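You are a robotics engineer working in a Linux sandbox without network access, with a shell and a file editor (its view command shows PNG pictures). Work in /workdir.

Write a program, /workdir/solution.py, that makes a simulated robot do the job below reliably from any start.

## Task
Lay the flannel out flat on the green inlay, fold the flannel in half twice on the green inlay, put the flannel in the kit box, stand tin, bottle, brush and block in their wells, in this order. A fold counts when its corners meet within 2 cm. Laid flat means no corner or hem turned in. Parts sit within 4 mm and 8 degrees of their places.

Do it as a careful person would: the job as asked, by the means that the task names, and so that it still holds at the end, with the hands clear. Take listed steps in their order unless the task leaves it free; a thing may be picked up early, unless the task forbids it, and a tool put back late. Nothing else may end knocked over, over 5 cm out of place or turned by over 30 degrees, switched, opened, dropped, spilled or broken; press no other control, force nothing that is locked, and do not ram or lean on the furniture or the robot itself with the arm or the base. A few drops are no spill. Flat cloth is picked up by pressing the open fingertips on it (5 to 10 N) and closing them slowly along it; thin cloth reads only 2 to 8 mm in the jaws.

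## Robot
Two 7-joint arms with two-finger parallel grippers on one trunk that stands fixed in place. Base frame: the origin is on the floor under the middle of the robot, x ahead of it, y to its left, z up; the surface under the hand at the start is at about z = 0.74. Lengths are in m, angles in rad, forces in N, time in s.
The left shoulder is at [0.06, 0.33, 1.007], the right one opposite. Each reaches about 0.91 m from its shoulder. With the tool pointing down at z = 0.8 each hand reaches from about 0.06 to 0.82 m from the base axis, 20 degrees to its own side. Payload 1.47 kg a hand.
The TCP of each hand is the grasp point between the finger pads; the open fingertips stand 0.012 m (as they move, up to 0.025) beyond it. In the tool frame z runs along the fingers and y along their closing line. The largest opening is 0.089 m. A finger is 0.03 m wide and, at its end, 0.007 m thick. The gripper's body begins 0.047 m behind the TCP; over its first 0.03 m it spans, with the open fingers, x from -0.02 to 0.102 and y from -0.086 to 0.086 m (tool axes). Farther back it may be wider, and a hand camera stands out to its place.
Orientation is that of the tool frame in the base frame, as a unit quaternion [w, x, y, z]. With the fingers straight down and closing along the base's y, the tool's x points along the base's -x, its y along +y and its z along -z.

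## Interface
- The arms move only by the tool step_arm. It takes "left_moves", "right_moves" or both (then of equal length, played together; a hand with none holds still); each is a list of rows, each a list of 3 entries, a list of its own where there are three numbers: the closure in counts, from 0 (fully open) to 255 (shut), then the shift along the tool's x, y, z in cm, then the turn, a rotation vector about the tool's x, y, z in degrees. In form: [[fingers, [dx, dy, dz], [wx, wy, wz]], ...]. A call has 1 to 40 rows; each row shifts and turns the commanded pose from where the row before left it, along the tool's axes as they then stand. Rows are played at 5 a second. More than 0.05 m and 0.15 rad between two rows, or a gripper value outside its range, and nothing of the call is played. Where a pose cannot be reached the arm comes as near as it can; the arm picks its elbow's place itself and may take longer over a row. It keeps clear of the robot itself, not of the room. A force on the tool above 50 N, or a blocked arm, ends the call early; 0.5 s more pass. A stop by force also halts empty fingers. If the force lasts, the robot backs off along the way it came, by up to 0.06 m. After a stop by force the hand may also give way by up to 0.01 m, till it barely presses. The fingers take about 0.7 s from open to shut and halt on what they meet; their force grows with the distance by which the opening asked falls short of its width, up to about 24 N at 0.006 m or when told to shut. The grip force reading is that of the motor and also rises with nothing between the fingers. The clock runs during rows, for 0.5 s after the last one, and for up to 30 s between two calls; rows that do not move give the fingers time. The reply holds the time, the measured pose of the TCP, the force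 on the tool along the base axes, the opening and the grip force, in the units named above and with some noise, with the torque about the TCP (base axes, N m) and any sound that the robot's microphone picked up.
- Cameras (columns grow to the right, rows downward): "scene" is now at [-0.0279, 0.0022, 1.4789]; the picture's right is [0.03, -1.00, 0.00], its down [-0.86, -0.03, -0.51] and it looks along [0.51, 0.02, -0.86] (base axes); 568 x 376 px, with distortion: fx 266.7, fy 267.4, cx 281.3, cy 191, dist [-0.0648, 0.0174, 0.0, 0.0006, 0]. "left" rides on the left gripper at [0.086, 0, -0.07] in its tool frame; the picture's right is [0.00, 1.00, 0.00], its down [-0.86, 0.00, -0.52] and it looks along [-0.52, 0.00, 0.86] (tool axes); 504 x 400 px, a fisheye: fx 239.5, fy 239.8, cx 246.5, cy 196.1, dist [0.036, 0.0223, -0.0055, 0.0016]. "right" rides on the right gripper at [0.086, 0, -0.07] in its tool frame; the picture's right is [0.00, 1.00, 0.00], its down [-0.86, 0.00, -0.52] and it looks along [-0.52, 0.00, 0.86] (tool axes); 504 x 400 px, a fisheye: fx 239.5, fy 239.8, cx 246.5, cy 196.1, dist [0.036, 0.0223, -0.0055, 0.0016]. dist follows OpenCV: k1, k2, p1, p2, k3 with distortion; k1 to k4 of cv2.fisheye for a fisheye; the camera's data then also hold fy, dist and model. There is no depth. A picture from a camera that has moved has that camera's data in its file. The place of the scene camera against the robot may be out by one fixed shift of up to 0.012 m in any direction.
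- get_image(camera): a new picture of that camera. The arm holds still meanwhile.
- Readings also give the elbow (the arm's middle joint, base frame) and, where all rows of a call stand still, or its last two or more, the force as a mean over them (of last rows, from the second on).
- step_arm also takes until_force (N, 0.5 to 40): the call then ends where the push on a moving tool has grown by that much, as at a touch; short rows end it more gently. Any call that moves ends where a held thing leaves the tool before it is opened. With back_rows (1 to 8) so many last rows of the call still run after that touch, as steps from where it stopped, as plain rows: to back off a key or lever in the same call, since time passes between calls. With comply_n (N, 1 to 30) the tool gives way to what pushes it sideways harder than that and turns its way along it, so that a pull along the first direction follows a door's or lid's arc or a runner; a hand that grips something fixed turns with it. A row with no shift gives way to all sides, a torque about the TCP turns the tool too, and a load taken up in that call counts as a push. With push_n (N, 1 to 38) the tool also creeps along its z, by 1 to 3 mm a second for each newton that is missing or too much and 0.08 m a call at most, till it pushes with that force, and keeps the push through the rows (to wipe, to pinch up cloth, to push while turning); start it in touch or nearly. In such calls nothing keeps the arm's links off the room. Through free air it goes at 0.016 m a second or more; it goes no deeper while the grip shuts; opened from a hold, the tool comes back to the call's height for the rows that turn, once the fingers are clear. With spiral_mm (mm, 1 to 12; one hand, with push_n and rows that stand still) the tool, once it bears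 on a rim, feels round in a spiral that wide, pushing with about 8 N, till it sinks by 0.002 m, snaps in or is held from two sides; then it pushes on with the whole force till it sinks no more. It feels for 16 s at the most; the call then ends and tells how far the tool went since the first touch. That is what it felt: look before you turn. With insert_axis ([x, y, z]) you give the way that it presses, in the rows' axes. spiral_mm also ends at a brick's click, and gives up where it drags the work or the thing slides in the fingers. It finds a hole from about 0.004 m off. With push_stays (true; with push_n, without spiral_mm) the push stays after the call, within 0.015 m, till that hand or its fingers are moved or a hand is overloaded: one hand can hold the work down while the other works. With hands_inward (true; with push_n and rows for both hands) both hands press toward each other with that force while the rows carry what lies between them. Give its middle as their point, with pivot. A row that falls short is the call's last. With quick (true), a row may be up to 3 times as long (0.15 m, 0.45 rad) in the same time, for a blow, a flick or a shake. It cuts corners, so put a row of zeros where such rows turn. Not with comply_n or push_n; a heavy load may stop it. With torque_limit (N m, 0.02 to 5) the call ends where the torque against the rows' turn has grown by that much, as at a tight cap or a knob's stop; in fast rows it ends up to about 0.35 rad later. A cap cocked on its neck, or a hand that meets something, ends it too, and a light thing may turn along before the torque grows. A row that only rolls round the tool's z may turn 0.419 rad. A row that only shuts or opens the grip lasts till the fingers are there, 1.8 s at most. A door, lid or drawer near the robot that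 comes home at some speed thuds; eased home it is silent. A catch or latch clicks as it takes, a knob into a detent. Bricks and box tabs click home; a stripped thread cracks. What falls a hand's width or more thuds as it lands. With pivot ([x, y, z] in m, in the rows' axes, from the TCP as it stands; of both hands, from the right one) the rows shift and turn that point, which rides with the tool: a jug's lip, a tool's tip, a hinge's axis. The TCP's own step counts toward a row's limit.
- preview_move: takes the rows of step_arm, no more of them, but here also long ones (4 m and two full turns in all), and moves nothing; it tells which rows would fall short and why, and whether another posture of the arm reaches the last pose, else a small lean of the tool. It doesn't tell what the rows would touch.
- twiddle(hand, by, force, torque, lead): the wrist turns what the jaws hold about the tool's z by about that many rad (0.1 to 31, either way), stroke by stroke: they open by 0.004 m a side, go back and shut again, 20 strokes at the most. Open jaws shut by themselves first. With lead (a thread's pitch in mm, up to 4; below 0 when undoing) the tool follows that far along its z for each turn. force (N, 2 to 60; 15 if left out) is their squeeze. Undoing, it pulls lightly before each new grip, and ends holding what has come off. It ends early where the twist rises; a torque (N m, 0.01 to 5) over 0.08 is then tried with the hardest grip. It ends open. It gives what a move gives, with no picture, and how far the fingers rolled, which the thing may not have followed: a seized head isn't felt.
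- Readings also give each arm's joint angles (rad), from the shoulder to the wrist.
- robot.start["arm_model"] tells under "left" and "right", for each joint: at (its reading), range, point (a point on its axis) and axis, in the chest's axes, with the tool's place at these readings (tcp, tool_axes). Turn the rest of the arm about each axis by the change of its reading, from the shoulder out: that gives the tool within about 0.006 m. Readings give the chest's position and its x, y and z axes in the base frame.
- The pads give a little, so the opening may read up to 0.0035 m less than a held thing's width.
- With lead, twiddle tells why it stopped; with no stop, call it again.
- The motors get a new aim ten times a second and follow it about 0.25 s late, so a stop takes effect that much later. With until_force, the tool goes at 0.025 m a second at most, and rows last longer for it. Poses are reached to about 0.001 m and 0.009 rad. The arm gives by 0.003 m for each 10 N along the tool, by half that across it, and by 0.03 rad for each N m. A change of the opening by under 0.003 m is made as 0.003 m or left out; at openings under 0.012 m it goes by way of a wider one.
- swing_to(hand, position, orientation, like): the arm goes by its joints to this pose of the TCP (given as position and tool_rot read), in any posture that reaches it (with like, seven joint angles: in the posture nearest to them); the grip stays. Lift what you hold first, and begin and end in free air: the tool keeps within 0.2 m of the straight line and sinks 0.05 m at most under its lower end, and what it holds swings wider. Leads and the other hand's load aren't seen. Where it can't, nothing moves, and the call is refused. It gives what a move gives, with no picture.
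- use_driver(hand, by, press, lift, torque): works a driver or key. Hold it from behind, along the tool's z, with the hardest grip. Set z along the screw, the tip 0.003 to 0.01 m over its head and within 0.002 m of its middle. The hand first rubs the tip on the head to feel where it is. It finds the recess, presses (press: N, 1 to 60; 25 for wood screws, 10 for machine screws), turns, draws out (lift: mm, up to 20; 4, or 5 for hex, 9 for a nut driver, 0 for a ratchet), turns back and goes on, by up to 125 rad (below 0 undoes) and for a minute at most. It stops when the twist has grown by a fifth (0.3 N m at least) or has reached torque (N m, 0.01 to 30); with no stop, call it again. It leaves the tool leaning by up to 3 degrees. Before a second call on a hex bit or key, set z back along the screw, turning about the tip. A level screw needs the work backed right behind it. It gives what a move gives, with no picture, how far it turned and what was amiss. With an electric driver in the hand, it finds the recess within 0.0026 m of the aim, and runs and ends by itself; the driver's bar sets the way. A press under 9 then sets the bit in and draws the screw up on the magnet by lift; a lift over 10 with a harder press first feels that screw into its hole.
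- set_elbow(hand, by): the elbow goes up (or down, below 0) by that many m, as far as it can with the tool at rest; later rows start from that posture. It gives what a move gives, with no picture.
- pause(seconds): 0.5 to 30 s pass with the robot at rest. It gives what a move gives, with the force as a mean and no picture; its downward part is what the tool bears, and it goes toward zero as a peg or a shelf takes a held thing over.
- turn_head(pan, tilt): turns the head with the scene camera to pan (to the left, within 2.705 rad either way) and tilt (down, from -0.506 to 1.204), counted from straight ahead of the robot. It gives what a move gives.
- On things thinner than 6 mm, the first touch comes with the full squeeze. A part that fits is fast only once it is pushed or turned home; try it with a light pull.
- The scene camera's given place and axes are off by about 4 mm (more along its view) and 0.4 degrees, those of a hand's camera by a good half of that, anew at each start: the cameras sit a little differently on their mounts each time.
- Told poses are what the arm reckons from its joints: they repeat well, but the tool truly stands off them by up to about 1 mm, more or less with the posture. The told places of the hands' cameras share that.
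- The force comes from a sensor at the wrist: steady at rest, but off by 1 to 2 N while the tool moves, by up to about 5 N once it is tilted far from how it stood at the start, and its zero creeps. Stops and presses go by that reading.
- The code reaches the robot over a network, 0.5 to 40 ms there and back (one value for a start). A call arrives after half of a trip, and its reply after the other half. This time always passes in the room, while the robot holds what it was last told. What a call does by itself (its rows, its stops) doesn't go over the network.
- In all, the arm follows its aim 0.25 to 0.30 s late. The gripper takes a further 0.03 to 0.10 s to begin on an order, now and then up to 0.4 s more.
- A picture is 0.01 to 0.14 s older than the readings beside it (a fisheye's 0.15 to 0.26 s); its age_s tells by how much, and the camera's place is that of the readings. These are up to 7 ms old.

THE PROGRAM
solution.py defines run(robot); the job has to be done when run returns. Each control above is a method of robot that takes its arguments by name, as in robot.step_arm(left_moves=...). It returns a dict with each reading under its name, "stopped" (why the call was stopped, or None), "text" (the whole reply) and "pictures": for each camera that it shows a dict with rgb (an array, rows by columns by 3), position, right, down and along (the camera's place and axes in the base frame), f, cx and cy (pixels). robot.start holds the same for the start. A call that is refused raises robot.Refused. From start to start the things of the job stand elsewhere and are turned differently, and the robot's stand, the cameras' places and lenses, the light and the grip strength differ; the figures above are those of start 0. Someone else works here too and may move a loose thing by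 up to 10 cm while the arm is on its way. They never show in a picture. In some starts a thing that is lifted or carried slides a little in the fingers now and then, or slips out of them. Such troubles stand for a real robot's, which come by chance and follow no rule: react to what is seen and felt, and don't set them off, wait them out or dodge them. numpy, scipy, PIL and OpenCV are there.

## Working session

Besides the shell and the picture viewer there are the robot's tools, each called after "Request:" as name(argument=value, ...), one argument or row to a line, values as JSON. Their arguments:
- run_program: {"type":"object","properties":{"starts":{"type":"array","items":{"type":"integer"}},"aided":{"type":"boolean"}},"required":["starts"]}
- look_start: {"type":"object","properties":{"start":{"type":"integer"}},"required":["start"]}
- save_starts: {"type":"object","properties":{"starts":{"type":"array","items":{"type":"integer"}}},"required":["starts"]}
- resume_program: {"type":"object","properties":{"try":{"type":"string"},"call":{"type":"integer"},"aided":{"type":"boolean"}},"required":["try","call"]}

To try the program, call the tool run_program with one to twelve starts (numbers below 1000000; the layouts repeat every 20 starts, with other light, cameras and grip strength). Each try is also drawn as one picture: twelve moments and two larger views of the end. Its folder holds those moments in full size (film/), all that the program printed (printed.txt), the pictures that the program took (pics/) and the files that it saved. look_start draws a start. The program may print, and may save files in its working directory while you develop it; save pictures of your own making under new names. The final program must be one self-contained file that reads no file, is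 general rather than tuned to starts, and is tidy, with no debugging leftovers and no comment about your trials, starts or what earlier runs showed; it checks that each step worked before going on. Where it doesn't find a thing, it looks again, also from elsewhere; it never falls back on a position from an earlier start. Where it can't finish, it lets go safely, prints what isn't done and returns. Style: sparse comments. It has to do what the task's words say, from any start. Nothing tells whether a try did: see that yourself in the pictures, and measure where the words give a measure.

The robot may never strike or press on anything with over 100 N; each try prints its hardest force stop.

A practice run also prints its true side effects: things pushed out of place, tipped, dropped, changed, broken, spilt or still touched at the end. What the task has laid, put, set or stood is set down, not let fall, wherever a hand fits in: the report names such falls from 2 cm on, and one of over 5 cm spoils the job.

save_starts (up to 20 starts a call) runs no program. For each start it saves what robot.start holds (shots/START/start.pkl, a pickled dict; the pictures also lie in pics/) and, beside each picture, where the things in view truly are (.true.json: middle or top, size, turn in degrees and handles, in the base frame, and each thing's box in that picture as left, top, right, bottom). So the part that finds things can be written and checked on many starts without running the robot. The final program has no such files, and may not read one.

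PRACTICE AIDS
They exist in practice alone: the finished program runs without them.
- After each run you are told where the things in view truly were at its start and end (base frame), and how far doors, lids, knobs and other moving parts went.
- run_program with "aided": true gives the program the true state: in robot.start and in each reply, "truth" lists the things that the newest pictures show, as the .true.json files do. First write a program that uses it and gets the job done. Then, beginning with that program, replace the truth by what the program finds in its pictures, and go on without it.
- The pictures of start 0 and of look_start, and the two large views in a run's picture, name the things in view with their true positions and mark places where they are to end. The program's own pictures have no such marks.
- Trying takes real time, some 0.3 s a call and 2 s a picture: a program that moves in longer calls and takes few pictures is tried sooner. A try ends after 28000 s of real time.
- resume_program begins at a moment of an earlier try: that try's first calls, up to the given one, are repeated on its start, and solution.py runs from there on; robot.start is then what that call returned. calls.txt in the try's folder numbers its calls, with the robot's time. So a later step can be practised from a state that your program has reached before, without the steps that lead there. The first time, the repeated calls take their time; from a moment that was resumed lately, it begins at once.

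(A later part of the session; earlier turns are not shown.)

```bash
cd /workdir && ls && wc -l src/*.py dev/h2.py dev/h3.py dev/x1[12].py dev/harness.py && cat mk.sh && cat dev/x11.py dev/x12.py
```

```text
__pycache__
dev
lg.sh
mk.sh
pics
runs
shots
show.sh
solution.py
src
start0
state
    78 src/00_head.py
    67 src/10_cam.py
    50 src/20_kin.py
   244 src/30_rig.py
   223 src/40_table.py
    99 src/50_cloth.py
   110 src/60_box.py
   196 src/70_things.py
   140 src/72_scene.py
   278 src/75_stow.py
   242 src/80_pincers.py
   595 src/85_flannel.py
    32 src/90_run.py
    24 dev/h2.py
    43 dev/h3.py
    33 dev/x11.py
    37 dev/x12.py
    60 dev/harness.py
  2551 total
#!/bin/sh
cd /workdir; cat src/*.py dev/harness.py "$@" > solution.py; python3 -m py_compile solution.py; date
V=variant(); RELEASE=float(V%2); LIMIT=1600
_ov=Flannel.overview
def overview(self,*a,**k):
    if STATE.get('flat') and time.time()-STATE['t0']>LIMIT: raise Trouble('time')
    return _ov(self,*a,**k)
Flannel.overview=overview
_fl=Flannel.flatten
def flatten(self,s):
    STATE['flat']=True; s=_fl(self,s); STATE['flat']=False
    if true('flannel'): C=np.array(true('flannel')['own_corners']); log('NOTE flat',round(time.time()-STATE['t0']),C)
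    return s
Flannel.flatten=flatten
def peek(self,tag,eye,h,heading,lean,op=0.0887):
    STATE['tag']=tag; return self.table.view('left',eye-0.1*h*toward(heading),h,heading,lean,op)
_f2=Flannel.fold_twice
def fold_twice(self,shape):
    shape=_f2(self,shape); log('NOTE fold2',true('flannel') and np.array(true('flannel')['own_corners']))
    return shape
Flannel.fold_twice=fold_twice
_pa=Flannel.put_away
def put_away(self):
    log('variant',V); save_state(self.scene)
    try: _pa(self)
    except Trouble as e:
        log('NOTE trouble',repr(e)); STATE['flat']=False; self.hands.abandon(self.home); self.table.park('right')
        cloth_obstacle(self.table,self.table.view('left',self.table.mid+[-0.05,0],0.42,0))
    log('NOTE items',round(time.time()-STATE['t0']))
Flannel.put_away=put_away
_stow=Stower.stow
def stow(self,kind):
    if time.time()-STATE['t0']>2500: raise Trouble('time')
    return _stow(self,kind)
Stower.stow=stow
V=variant(); LIMIT=1450
_ov=Flannel.overview
def overview(self,*a,**k):
    if STATE.get('flat') and time.time()-STATE['t0']>LIMIT: raise Trouble('time')
    return _ov(self,*a,**k)
Flannel.overview=overview
_fl=Flannel.flatten
def flatten(self,s):
    STATE['flat']=True; s=_fl(self,s); STATE['flat']=False
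    if true('flannel'): C=np.array(true('flannel')['own_corners']); log('NOTE flat',round(time.time()-STATE['t0']),C)
    return s
Flannel.flatten=flatten
def peek(self,tag,eye,h,heading,lean,op=0.0887):
    STATE['tag']=tag; return self.table.view('left',eye-0.1*h*toward(heading),h,heading,lean,op)
_f2=Flannel.fold_twice
def fold_twice(self,shape):
    shape=_f2(self,shape); log('NOTE fold2',true('flannel') and np.array(true('flannel')['own_corners']))
    return shape
Flannel.fold_twice=fold_twice

wrapm(Pincers,'choose',lambda s,p,paths,pinches=(None,),*a:list(pinches)==[None] and log('NOTE',p[0] and ('E%d,%d'%(p[0][0][3],100*(p[0][0][0][1]-p[0][-1][0][1])) if p[0][0][3] else 'flat')))
def spread_mm():
    f=true('flannel')
    if not f: return ''
    C=np.array(f['own_corners']); return 'xy %.0f 3d %.0f'%tuple(1e3*max(norm((a-b)[:k]) for a in C for b in C) for k in(2,3)),np.round(1e3*(C-C.mean(0)*(1,1,0)-(0,0,.74))).astype(int).tolist()
def fold_twice(self,shape):
    shape=_f2(self,shape); log('NOTE fold2',*spread_mm()); return shape
Flannel.fold_twice=fold_twice
wrapm(Flannel,'is_in_box',lambda s,r,sh:log('NOTE box',*spread_mm()))
_pa=Flannel.put_away
def put_away(self):
    log('variant',V); save_state(self.scene)
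    try: _pa(self)
    except Trouble as e: log('NOTE trouble',repr(e))
Flannel.put_away=put_away
Stower.stow_all=lambda s:None
let_go_and_park=lambda t:None
```

```bash
cd /workdir && cat src/85_flannel.py src/90_run.py
```

```text
CORNER = 0.024
HOOK = 0.0115
EDGE = 0.02
APART = 15.0
# Ways of the fingertips while they lay hanging cloth down: distance along the table, and height.
LAY_FOLD = [(-0.24, 0.175), (-0.24, 0.15), (-0.14, 0.115), (-0.07, 0.07), (-0.025, 0.033), (0.0, 0.008)]
LAY_IN_BOX = [(-0.13, 0.14), (-0.05, 0.11), (0.0, 0.07), (0.038, 0.035), (0.065, 0.016)]
FLIPS = [(0, 0), (0, 180), (180, 0), (180, 180)]


def fold_path(mid, angle, roll, scale=1.0):
    """The path that lays two hanging halves down with their fold at a place."""
    return [(mid + u * toward(angle - 90), scale * z, angle, roll * ramp(u, -0.2, -0.025)) for u, z in LAY_FOLD]


def ridge(a, b):
    """Pairs of spots to pinch just within two hems, each pair a little deeper."""
    return [(a - inset * unit(a - b), b + inset * unit(a - b)) for inset in (0.013, 0.018, 0.024)]


class Flannel:
    """Lays the flannel flat, folds it twice and puts it in the box."""

    def __init__(self, scene):
        self.scene, self.table, self.rig = scene, scene.table, scene.rig
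        self.hands = Pincers(scene)
        self.home = self.work_place()
        self.let_go_at, self.thick = [], []

    def work_place(self):
        """The middle of the flat flannel: as near to the right hand as the things beside the inlay allow."""
        edge = np.array([(x, -SIDE / 2, self.table.z + 0.02) for x in np.linspace(-0.17, 0.19, 19)])
        for dy in np.arange(-0.03, 0.0701, 0.01):
            home = self.table.mid + (np.clip(0.47 - self.table.mid[0], -0.06, -0.01), dy)
            if self.scene.distance(edge + at(home, 0)).min() > 0.055:
                break
        return home

    def see(self, hand, xy, height=0.42, thickness=0.003):
        """The silhouette from straight above a place, and whether all of it shows."""
        for heading in (0, -90 * SIDES[hand], 90 * SIDES[hand]):
            cam = self.table.view(hand, xy - 0.1 * height * toward(heading), height, heading, 10.0, 0.04)
            if cam:
                mask, known = cloth_plan(self.table, cam, thickness)
                if mask.sum() * self.table.grid.cell ** 2 < 0.002:
                    break
                return Shape(self.table.grid, mask), not (grow(mask, 2) & ~known).any()
        return None, False

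    def overview(self, xy=None, height=0.42, thickness=0.003):
        """The whole silhouette, looked for in other places too if it isn't at the expected one."""
        spots = [self.home if xy is None else xy, self.table.mid + (0, 0.15), self.scene.box.mid, self.table.mid]
        for spot in spots:
            for _ in range(3):
                hand = 'left' if spot[1] > self.table.low[1] + 0.08 else 'right'
                self.table.park(*set(HANDS) - {hand})
                shape, whole = self.see(hand, spot, height, thickness)
                if shape is None:
                    break
                if whole and norm(shape.mid - spot) < 0.25 * height:
                    return shape
                spot, height = shape.mid, 0.46
            if shape:
                return shape
        raise Trouble('the flannel is not to be seen')

    def closer(self, shape, hand, tip):
        """The silhouette and a tip of it as a hovering hand sees them; no tip if it has gone."""
        mask, known = cloth_plan(self.table, self.table.look(hand))
        near = known & (np.linalg.norm(self.table.grid.xy - tip, axis=-1) < 0.09)
        if not (mask & near).any():
            return shape, None
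        shape = Shape(self.table.grid, largest(np.where(near, mask, shape.mask)))
        for places, reach in (([place for place, _, _ in shape.tips(155)], 0.03), (shape.line, 0.02)):
            seen = min(places, key=lambda place: norm(place - tip), default=tip + 1)
            if norm(seen - tip) < reach:
                return shape, seen
        return shape, None

    def unmoved(self, shape, poses, thickness=0.003):
        """Whether the hovering hands see the flannel where it was."""
        for hand, (p, _) in poses.items():
            mask, known = cloth_plan(self.table, self.table.look(hand), thickness)
            near = known & (np.linalg.norm(self.table.grid.xy - p[:2], axis=-1) < 0.11)
            if shrink((mask ^ shape.mask) & near, 2).sum() * self.table.grid.cell ** 2 > 0.00015:
                return False
        return True

    def pinch_tips(self, shape, tips, offsets, headings, share, **options):
        """Pinch the flannel at some offsets from its tips, as seen from close by."""
        def poses(deeper):
            spots = {h: shape.pinch_near(tips[h] + offsets[h], across(toward(headings[h])), PINCH, share) for h in tips}
            return {h: self.hands.pose(h, xy + deeper * unit(shape.mid - xy), 0.004, headings[h]) for h, xy in spots.items()}

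        tips = dict(tips)
        if not self.hands.hover(poses(0.0)):
            return False
        for hand in tips:
            shape, tips[hand] = self.closer(shape, hand, tips[hand])
            if tips[hand] is None:
                return False
        return self.hands.pinch([poses(deeper) for deeper in (0.0, 0.005, 0.011, 0.018)], 8, **options)

    def is_thin(self, hand):
        return self.rig.width(hand) < TWO_LAYERS

    def draw_out(self, shape, tips):
        """Hang the flannel from the first thin tip that the left hand can take and draw it out across the inlay."""
        hands, way = self.hands, toward(58)
        start = self.home + (-0.12, -0.16)
        for (tip, inward, _), skew, flip in itertools.product(tips, (0, 20, -20), (0, 180)):
            heading = bearing(-inward) + flip + skew
            try:
                pinch = {'left': hands.pose('left', tip + 0.02 * inward, 0.004, heading)}
                stages = [hands.raised(pinch, 0.2)] + [
                    {'left': hands.pose('left', start + u * way, z, 58 + flip + skew)}
                    for u, z in ((0.0, 0.445), (0.13, 0.36), (0.39, 0.045), (0.45, 0.011))]
            except Unreachable:
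                continue
            if abs(wrap(heading - self.rig.azimuth('left', tip))) < 160 and hands.feasible(stages, pinch):
                taken = self.is_thin if len(self.thick) < 2 else None
                if not self.pinch_tips(shape, {'left': tip}, {'left': 0.0}, {'left': heading}, 0.62, taken=taken):
                    self.thick.append(tip)
                    return False
                self.thick = []
                return hands.go(stages, 0.04)
        return False

    def over_edge(self, end, drop, width):
        """Paths that let hanging cloth down before the table and draw it over the edge, which unrolls its corners."""
        edge, paths = self.table.low[0] - EDGE, []
        for shift in (0.0, -0.04, -0.08, 0.04):
            def place(x):
                return np.array([x, end[1] + shift * np.clip((end[0] - x) / (end[0] - edge), 0, 1)])

            flank = np.array([at(place(x) - (0, width / 2), self.table.z + 0.01) for x in np.linspace(edge, end[0], 20)])
            if shift > 0 or self.scene.distance(flank).min() > 0.015:
                stations = [(edge - 0.04, drop + 0.06, 1), (edge - 0.04, drop - 0.05, 1), (edge + 0.35 * drop, 0.55 * drop, 0.7),
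                            (min(edge + drop, end[0] - 0.06), 0.25 * drop, 0.3), (end[0] - 0.028, 0.028, 0), (end[0], 0.006, 0)]
                paths += [[(place(x), z, 90, roll * share) for x, z, share in stations] for roll in (10, 28)]
        return paths

    def paths(self, end, side, drop=0.29, width=SIDE):
        """Paths that lay hanging cloth out to an end, ahead (side 1) or toward the robot, the best first."""
        shoulder = self.rig.chain['right'].point[0]
        farthest = shoulder[0] + np.sqrt(0.79 ** 2 - (end[1] - 0.13 - shoulder[1]) ** 2)
        run = np.array([np.clip(end[0] - side * (drop + 0.14), 0.24, farthest) - end[0], 0.0])
        way = [(1.0, drop + 0.075), (0.98, drop + 0.02), (0.55, drop - 0.055), (0.3, 0.42 * drop), (0.08, 0.022), (0.0, 0.005)]
        flat = [[(end + share * u * run, z, 90, 0.0) for u, z in way] for share in (1.0, 0.85)]
        return self.over_edge(end, drop, width) + flat if side > 0 else flat

    def hang_and_lay(self, paths, widest):
        """Lift what both hands hold, take up the slack between them and lay it out."""
        hands, rig = self.hands, self.rig
        hold = Hold(hands.poses())
        span = hold.span - 0.01
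        widest = max(widest, hold.span)
        path = hands.choose(paths, widest=widest)[0]
        hold.span = span
        if path is None or not hands.go(hands.hoist(hold, path), 0.04, rest=2):
            return False
        before, hold.span = norm(rig.place('left') - rig.place('right')), widest
        rig.move(hands.ways(hands.along(hold, path[:1])), 0.02, until_force=2.0)
        hold.span = span + norm(rig.place('left') - rig.place('right')) - before - 0.002
        if not hands.holding() or not hands.go(hands.along(hold, path)):
            return False
        self.let_go_at = [rig.place(h)[:2] for h in HANDS]
        return True

    def spread_end(self, side):
        middle = np.clip(0.46 + 0.08 * side, self.table.mid[0] - 0.055, self.table.mid[0] + 0.05)
        return np.array([middle + side * 0.113, self.home[1]])

    def spread(self, shape, tips, inward, headings, side):
        """Hang the flannel from the ends of a hem, lay it out and smooth those corners outward."""
        hands = self.hands
        taken = self.is_thin if shape.area < 0.55 * SIDE ** 2 else None
        if not self.pinch_tips(shape, tips, {h: CORNER * inward[h] for h in HANDS}, headings, 0.5, staying=inward, taken=taken):
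            return False
        if not self.hang_and_lay(self.paths(self.spread_end(side), side), SIDE - 0.02):
            return False
        hands.press(HANDS, [0] + OPENING, 5, {h: 0.5 * unit((-side, -SIDES[h])) for h in HANDS})
        hands.rise(HANDS)
        return True

    def likely_corners(self, shape):
        """The tips of a heap, first those that are near and look right-angled at any scale."""
        def cost(tip):
            misfit = sum(abs(shape.cover(tip[0], radius) - 0.24) for radius in (0.03, 0.06, 0.09))
            held = any(norm(tip[0] - spot) < 0.12 for spot in self.let_go_at)
            return misfit + 0.5 * tip[0][0] + 0.2 * held + sum(norm(tip[0] - spot) < 0.07 for spot in self.thick)

        return sorted(shape.tips(), key=cost)

    def shoulders(self, shape, held):
        """Places on the hems that run from the far tip of a drawn-out flannel, short of where they turn into its flanks."""
        reach = np.linalg.norm(shape.line - held, axis=1)
        far = shape.line[np.argmax(reach)]
        aside = (shape.line - held) @ across(unit(far - held))
        usable = (np.linalg.norm(shape.line - far, axis=1) > 0.11) & (reach > reach.max() - 0.15)
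        found = []
        for side in (1, -1):
            score = np.where(usable & (side * aside > 0), side * aside + 0.45 * reach, 0)
            shoulder = shape.line[np.argmax(score)]
            if score.any():
                found.append((side * aside[np.argmax(score)], shape.nearest(shoulder + 0.008 * unit(far - shoulder))))
        return [place for _, place in sorted(found, key=lambda pair: -pair[0])]

    def open_heap(self, shape):
        """Draw the flannel out by a corner, take a hem across from it, and spread it between the two."""
        hands = self.hands
        tips = self.likely_corners(shape)
        for last in (False, True):
            if not self.draw_out(shape, tips):
                return False
            held = self.rig.place('left')[:2]
            views = (self.table.view('right', held + offset, 0.34, -45, 0.0, 0.04) for offset in ((-0.11, -0.33), (-0.1, -0.38)))
            cam = next(filter(None, views), None)
            mask = cloth_plan(self.table, cam)[0] if cam else None
            if cam is None or mask.sum() < 500:
                return False
            shape = Shape(self.table.grid, mask)
            tips = sorted(shape.tips(150), key=lambda tip: -norm(tip[0] - held))
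            if last or not tips or norm(tips[0][0] - held) > 0.32:
                break
            hands.release(['left'], 0.02 * toward(58))
            self.table.park('right')
        end = np.array([np.clip(0.57, self.table.mid[0] + 0.07, self.table.mid[0] + 0.17), self.home[1] + 0.03])
        paths = self.paths(end, 1, 0.31, 0.37)
        for tip in self.shoulders(shape, held):
            heading = self.second_heading(tip, paths)
            if heading is not None and self.pinch_tips(shape, {'right': tip}, {'right': 0.0}, {'right': heading}, 0.55):
                if self.hang_and_lay(paths, 0.35):
                    hands.release(HANDS, (0.02, 0.0))
                    return True
                break
        return False

    def second_heading(self, tip, paths):
        """How the right hand can pinch a tip, so that both hands can then lay the flannel out."""
        hands, options = self.hands, {}
        for heading in bearing(self.rig.place('left')[:2] - tip) + np.array([0, 180]):
            try:
                options[heading] = {'left': hands.poses()['left'], 'right': hands.pose('right', tip, 0.004, heading)}
            except Unreachable:
                pass
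        path, k = hands.choose(paths, options.values(), widest=0.35)
        return path and list(options)[k]

    def hems(self, shape, quad):
        """Pairs of tips that look like the two ends of one hem, the likeliest first."""
        corners = [(shape.nearest(corner), unit(quad.mid - corner), 90 + 2500 * gap) for corner, gap in zip(quad.corners, quad.gaps)]
        tips = shape.tips(130) if shape.area < 0.75 * SIDE ** 2 else []
        tips += [corner for corner in corners if all(norm(corner[0] - tip[0]) > 0.03 for tip in tips)]
        found = []
        for a, b in itertools.combinations(tips, 2):
            length, bulge = norm(a[0] - b[0]), shape.bulge(a[0], b[0])
            held = sum(norm(end[0] - spot) < 0.07 for end in (a, b) for spot in self.let_go_at)
            if 0.23 < length < 0.335 and bulge < 0.04 and (held < 2 or shape.area > 0.8 * SIDE ** 2):
                cost = 8 * abs(length - SIDE + 0.004) + 6 * bulge + (abs(a[2] - 92) + abs(b[2] - 92)) / 200 + 0.2 * held
                found.append((cost, a, b))
        return [(a, b) for _, a, b in sorted(found, key=lambda hem: hem[0])]

    def plan_spread(self, shape, hems, sides=(1, -1)):
        """The first hem that the hands can take and lay out to one of some sides, as the arguments of spread."""
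        hands = self.hands
        for ends in hems:
            for a, b in sorted((ends, ends[::-1]), key=lambda pair: pair[1][0][1] - pair[0][0][1]):
                e = unit(a[0] - b[0])
                side = 1 if across(e) @ (shape.mid - a[0]) > 0 else -1
                if side not in sides or abs(wrap(bearing(e) - 90)) > 115:
                    continue
                tips, inward, options = {'left': a[0], 'right': b[0]}, {}, []
                for hand, (_, _, angle) in zip(HANDS, (a, b)):
< truncated lines 275-336 >
...rd * (shape.mid - spots.mean(0)), lack / 2 + 0.004) for inward in (0, 0.35)):
                shape = self.overview()
            if any(same(spots, ends) and left > 0.65 * lack for left, ends in self.slack_lines(shape)):
                done.append(spots)
                if lack > 0.025 or len(done) > 1:
                    break
        return shape

    def wipe_open(self, shape, quad, k):
        """Pin the flannel with one finger while the other one wipes a turned-in corner outward."""
        hands, out = self.hands, quad.outward[k]
        start = quad.corners[k] - (0.022 + 2 * max(quad.gaps[k], 0.012)) * out
        for hand, by in itertools.product(HANDS if start[1] > self.home[1] else HANDS[::-1], (90, -90)):
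            try:
                down = {hand: hands.pose(hand, start, 0.003, bearing(out) + by, 2 * out)}
            except Unreachable:
                continue
            p, R = down[hand]
            self.table.park(*set(HANDS) - {hand})
            if abs(wrap(bearing(out) + by - self.rig.azimuth(hand, start))) < 150 and hands.feasible(
                    [{hand: (p + at(0.035 * out, 0), R, 0.08)}], down):
                if hands.hover(down, 0.014) and self.unmoved(shape, down):
                    self.rig.move(hands.ways([down]), 0.03)
                    hands.wipe(hand, out)
                return

    def wipe_corners(self, shape, places):
        """Wipe the corners at some places, each for as long as it helps."""
        quad = Quad(shape)
        for place in places:
            for _ in range(3):
                before = quad.gaps[quad.corner_at(place)]
                self.wipe_open(shape, quad, quad.corner_at(place))
                shape = self.overview()
                quad = Quad(shape)
                if not 0.008 < quad.gaps[quad.corner_at(place)] < before - 0.003:
                    break
        return shape

    def suspects(self, quad):
        """The corners that seem to be turned in, or whose hem does, the worst first."""
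        lack = quad.gaps + 0.7 * np.maximum(SIDE - 0.011 - np.minimum(quad.sides, np.roll(quad.sides, 1)), 0)
        return [quad.corners[k] for k in np.argsort(-lack) if lack[k] > 0.0085]

    def turn_over(self, shape, place):
        """Lay the flannel on its other face, where what was turned under at a corner can be wiped open."""
        quad = Quad(shape)
        k = quad.corner_at(place)
        for hem in sorted((k, k - 1), key=lambda i: -abs(quad.middles[i][0] - quad.mid[0])):
            a, b = sorted((shape.nearest(0.27 * quad.corners[(hem + i) % 4] + 0.73 * quad.corners[(hem + j) % 4])
                           for i, j in ((0, -1), (1, 2))), key=lambda end: -end[1])
            side = -1 if across(a - b) @ (quad.mid - a) > 0 else 1
            end = self.spread_end(-side) + (side * 0.226, 0)
            if self.drape(shape, ridge(a, b), self.paths(end, side, 0.21), (0.02 * side, 0)):
                self.let_go_at = [self.rig.place(h)[:2] for h in HANDS]
                shape = self.overview()
                quad = Quad(shape)
                trailing = np.argsort(side * quad.corners[:, 0])[:2]
                blunt = [i for i in trailing if quad.gaps[i] > 0.008]
                return self.wipe_corners(shape, quad.corners[blunt or trailing])
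            shape = self.overview()
            if not self.is_open(shape):
                break
        return shape

    def fetch(self, shape):
        """Bring the flannel back onto the inlay."""
        hands, grid = self.hands, self.table.grid
        hand = 'left' if shape.mid[1] > self.table.low[1] + 0.1 else 'right'
        inside = np.minimum(ndimage.distance_transform_edt(shape.mask) * grid.cell, 0.03)[shape.mask]
        spots = grid.xy[shape.mask]
        level = np.minimum(self.scene.distance(np.c_[spots, np.full(len(spots), self.table.z + Box.RIM)]), 0.022)
        spot = spots[np.argmax(inside + level - 0.02 * np.linalg.norm(spots - shape.mid, axis=1))]
        for heading in self.rig.azimuth(hand, spot) + np.array([0, 60, -60, 120, -120]):
            over, down, high = ({hand: hands.pose(hand, spot, z, heading)} for z in (0.034, 0.021, 0.2))
            if hands.feasible([hands.raised(over, 0.05), high], over) and hands.hover(over):
                self.rig.move(hands.ways([over]), 0.03)
                self.rig.move(hands.ways([down, hands.raised(down, -0.02)]), 0.005, until_force=4)
                hands.pinch([{hand: hands.poses()[hand]}] * 2, 8)
                hands.go([high])
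                return

    def is_open(self, shape):
        quad = Quad(shape)
        on_inlay = all(self.table.on_inlay(corner, -0.008) for corner in quad.corners)
        return on_inlay and shape.area > 0.7 * SIDE ** 2 and quad.sides.min() > 0.215 and quad.blunt < 0.06

    def is_flat(self, shape, leeway=1.0):
        quad = Quad(shape)
        misfits = np.abs(quad.sides - SIDE).max(), quad.blunt, quad.stray, np.ptp(quad.diagonals)
        return np.all(np.less(misfits, leeway * np.array([0.014, 0.009, 0.012, 0.02])))

    def smooth(self, shape):
        """Wipe open what is turned in on top, and pull out the pleats."""
        if Quad(shape).blunt < HOOK:
            shape = self.stretch(shape)
        quad = Quad(shape)
        if shape.area > 0.82 * SIDE ** 2 and quad.blunt > 0.0085:
            shape = self.wipe_corners(shape, quad.corners[quad.gaps > max(0.0085, 0.6 * quad.blunt)])
            if Quad(shape).blunt < min(HOOK, quad.blunt - 0.003):
                shape = self.stretch(shape)
        return shape

    def flatten(self, shape):
        """Work the flannel until it lies flat and square; gives its silhouette."""
        spreads = remedies = 0
        for _ in range(20):
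            try:
                plan = None
                if self.is_open(shape):
                    shape = self.smooth(shape)
                    if self.is_open(shape) and self.is_flat(shape, 1 + 0.08 * remedies):
                        return shape
                    remedies += 1
                if self.is_open(shape) and shape.area > 0.82 * SIDE ** 2:
                    quad, spreads = Quad(shape), 0
                    sound = [(a, b) for a, b in self.hems(shape, quad) if max(a[2], b[2]) < 118 and norm(a[0] - b[0]) > 0.28]
                    plan = remedies % 2 and self.plan_spread(shape, sound, [1])
                    if not plan:
                        shape = self.turn_over(shape, (self.suspects(quad) or quad.corners)[0])
                if not plan and shape.area > (0.42, 0.6, 9)[spreads] * SIDE ** 2:
                    plan = self.plan_spread(shape, self.hems(shape, Quad(shape)))
                spreads = spreads + 1 if plan else 0
                if plan:
                    done = self.spread(shape, *plan)
                elif self.table.on_inlay(shape.mid, 0.04):
                    done = self.open_heap(shape)
                else:
                    done = self.fetch(shape)
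            except Unreachable:
                done = False
            if not done:
                self.hands.abandon(self.home)
            shape = self.overview()
        raise Trouble('the flannel does not lie flat')

    def drape(self, shape, spots, paths, onward, double=False):
        """Pinch a ridge up between two spots, lay the flannel along one of some paths, and let it go."""
        hands, e, options = self.hands, unit(np.subtract(*spots[0])), []
        apart = APART if double else 0.0
        for flips in [(0, 180)] if double else FLIPS:
            try:
                options.append([{h: hands.pose(h, xy, 0.003, bearing(e) + flip, -SIDES[h] * apart * e)
                                 for h, xy, flip in zip(HANDS, ends, flips)} for ends in spots])
            except Unreachable:
                pass
        path, k = hands.choose(paths, [tries[0] for tries in options], apart)
        if path is None:
            return False
        ready = hands.hover(options[k][0], WIDE if double else PINCH) and self.unmoved(shape, options[k][0])
        if ready and (hands.gather(options[k]) if double else hands.pinch(options[k], 9)):
            hold, path = Hold(hands.poses(), apart), hands.choose(paths, apart=apart)[0]
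            if path and hands.go(hands.hoist(hold, path), 0.03, rest=2) and hands.go(hands.along(hold, path), 0.028):
                hands.release(HANDS, onward)
                return True
        hands.abandon(self.home)
        return False

    def fold_once(self, shape):
        quad = Quad(shape)
        k = quad.facing(toward(88))
        ends = quad.middles[[k, k - 2]] + 0.004 * across(unit(quad.middles[k] - quad.mid))
        mid, onward = self.home + (0.01, 0) + 0.06 * toward(-65), toward(-65)
        self.drape(shape, ridge(*ends), [fold_path(mid, 25, 15)], 0.02 * onward)
        return self.overview(mid - 0.06 * onward, 0.42, 0.005)

    def fold_twice(self, shape):
        quad = Quad(shape)
        k = min(np.argsort(quad.sides)[2:], key=lambda side: -quad.middles[side] @ toward(115))
        e = across(unit(quad.middles[k - 1] - quad.middles[k - 3]))
        e *= np.sign(e @ toward(115))
        hem, fold = (quad.middles[i] for i in (k, k - 2))
        spots = [(hem - inset * e, fold + 0.013 * e) for inset in (0.015, 0.01)]
        mid = np.array([max(0.52, self.table.low[0] + 0.17), self.home[1] - 0.05])
        self.drape(shape, spots, [fold_path(mid, 90, roll, 0.92) for roll in (30, 22, 12, 0)], (0.02, 0), True)
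        return self.overview(mid - (0.055, 0), 0.26, 0.008)

    def is_folded(self, shape, times):
        """Whether the silhouette is as small and trim as it is when the corners meet."""
        quad = Quad(shape)
        short, long = np.sort(quad.sides).reshape(2, 2)
        over = np.r_[2 * (short - SIDE / 2), long - SIDE if times == 1 else 2 * (long - SIDE / 2)]
        return over.min() > -0.025 and over.max() < 0.03 and quad.blunt < 0.016 and quad.stray < 0.014

    def scoop(self, poses, back):
        """Close on a fold from beyond it, with the inner fingers staying where they stand."""
        hands = self.hands
        self.rig.move(hands.ways([hands.raised(poses, 0.035, 0.036), poses]), 0.02)
        hands.press(HANDS, [0.036, 0.036, 0.03, 0.025, 0.019, 0.0135, 0, 0, 0], 7, {h: 0.9 * back for h in HANDS})

    def way_to_box(self, hold, start, before=(), pinch=None):
        """Stages that carry the hanging flannel to the box, and stages that slide it in over the near rim."""
        hands, box = self.hands, self.scene.box
        bay, angles = box.world(Box.BAY), wrap(box.yaw - 85, 90) + 85 + np.array([0, 5, -5, 10, -10])
        margins = [0.006] if pinch else [0.002, -0.006]
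        for margin, angle, height, sway, roll in itertools.product(margins, angles, (0.26, 0.22), (0, 10, 18), (0, 15, 30, 40)):
            onward = toward(angle - 90)
            lifted, over = (start, height, hold.angle, roll), (bay + LAY_IN_BOX[0][0] * onward, height, angle, roll)
            try:
                carry = [*before, hands.pair(hold, *lifted), *hands.glide(hold, lifted, over, sway)]
                lay = [hands.pair(hold, bay + u * onward, z, angle, roll * share, sway)
                       for (u, z), share in zip(LAY_IN_BOX, (1.0, 0.8, 0.6, 0.4, 0.3))]
            except Unreachable:
                continue
            if hands.feasible(carry + lay, pinch, margin):
                return carry, lay
        raise Unreachable('the box is out of reach')

    def into_box(self, shape):
        """Take the folded flannel by its fold and lay it in the box."""
        hands, quad = self.hands, Quad(shape)
        k = quad.facing(toward(0))
        e = unit(quad.corners[(k + 1) % 4] - quad.corners[k])
        back = across(e)
        poses = {h: hands.pose(h, quad.middles[k] + 0.013 * back + SIDES[h] * 0.069 * e, 0.006,
                               bearing(SIDES[h] * e), 7 * back - SIDES[h] * APART * e) for h in HANDS}

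        def way(hold, pinch=None):
            rise = [hands.pair(hold, hold.mid + u * back, z, hold.angle) for u, z in ((0.01, 0.045), (0.05, 0.12), (0.1, 0.19))]
            return self.way_to_box(hold, hold.mid + 0.1 * back, rise, pinch)

        way(Hold(poses, APART), poses)
        if not hands.hover(poses, 0.036) or not self.unmoved(shape, poses, 0.008):
            return
        self.scoop(poses, back)
        hold = Hold(hands.poses(), APART)
        hold.span -= 0.004
        carry, lay = way(hold)
        while hands.go(carry, 0.03):
            if not self.scene.box_moved():
                if hands.go(lay, 0.02, until_force=12):
                    hands.release()
                break
            now = Hold(hands.poses())
            hold.angle = now.angle
            carry, lay = self.way_to_box(hold, now.mid)

    def is_in_box(self, shape):
        return np.abs(self.scene.box.local(shape.line) - Box.BAY).max() < 0.106 and self.is_folded(shape, 2)

    def put_away(self):
        shape = self.overview()
        for _ in range(5):
            shape = self.fold_once(self.flatten(shape))
            folded = False
            for _ in range(3):
                if self.is_folded(shape, 1):
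                    shape = self.fold_twice(shape)
                    folded = self.is_folded(shape, 2)
            for _ in range(3 * folded):
                if self.table.on_inlay(shape.mid, 0.06) and self.is_folded(shape, 2):
                    self.scene.find_box()
                    try:
                        self.into_box(shape)
                    finally:
                        self.hands.abandon(self.home)
                    shape = self.overview(self.scene.box.world(Box.BAY), 0.3, 0.016)
                    if self.is_in_box(shape):
                        return
        raise Trouble('the flannel is not folded in the box')
def let_go_and_park(table):
    """Set down what a hand may still hold, and take both hands out of the way."""
    rig = table.rig
    for hand in HANDS:
        p = rig.place(hand)
        if rig.width(hand) - rig.opening[hand] > 0.0007 and rig.now[hand + '_finger_force'] > 3:
            rig.move({hand: [(at(p, table.z + TIP + 0.01), None)]}, 0.01, until_force=4)
            rig.grip({hand: rig.width(hand) + 0.012}, rest=3)
        if p[2] < table.z + 0.12 or rig.place(hand)[2] < table.z + 0.12:
            rig.move({hand: [(at(rig.place(hand), table.z + 0.15), None)]}, 0.02)
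    table.park()


def run(robot):
    table = Table(Rig(robot))
    scene = Scene(table)
    todo = ['flannel']
    try:
        table.find()
    except Trouble as trouble:
        print('Nothing is done:', trouble)
        return
    try:
        table.calibrate()
        scene.survey(NAMES)
        Flannel(scene).put_away()
        todo = []
        Stower(scene).stow_all()
    except (Trouble, robot.Refused) as trouble:
        todo += [name for name in NAMES if name not in scene.stowed]
        print('Not put away: %s (%s)' % (', '.join(todo), trouble))
    let_go_and_park(table)
```

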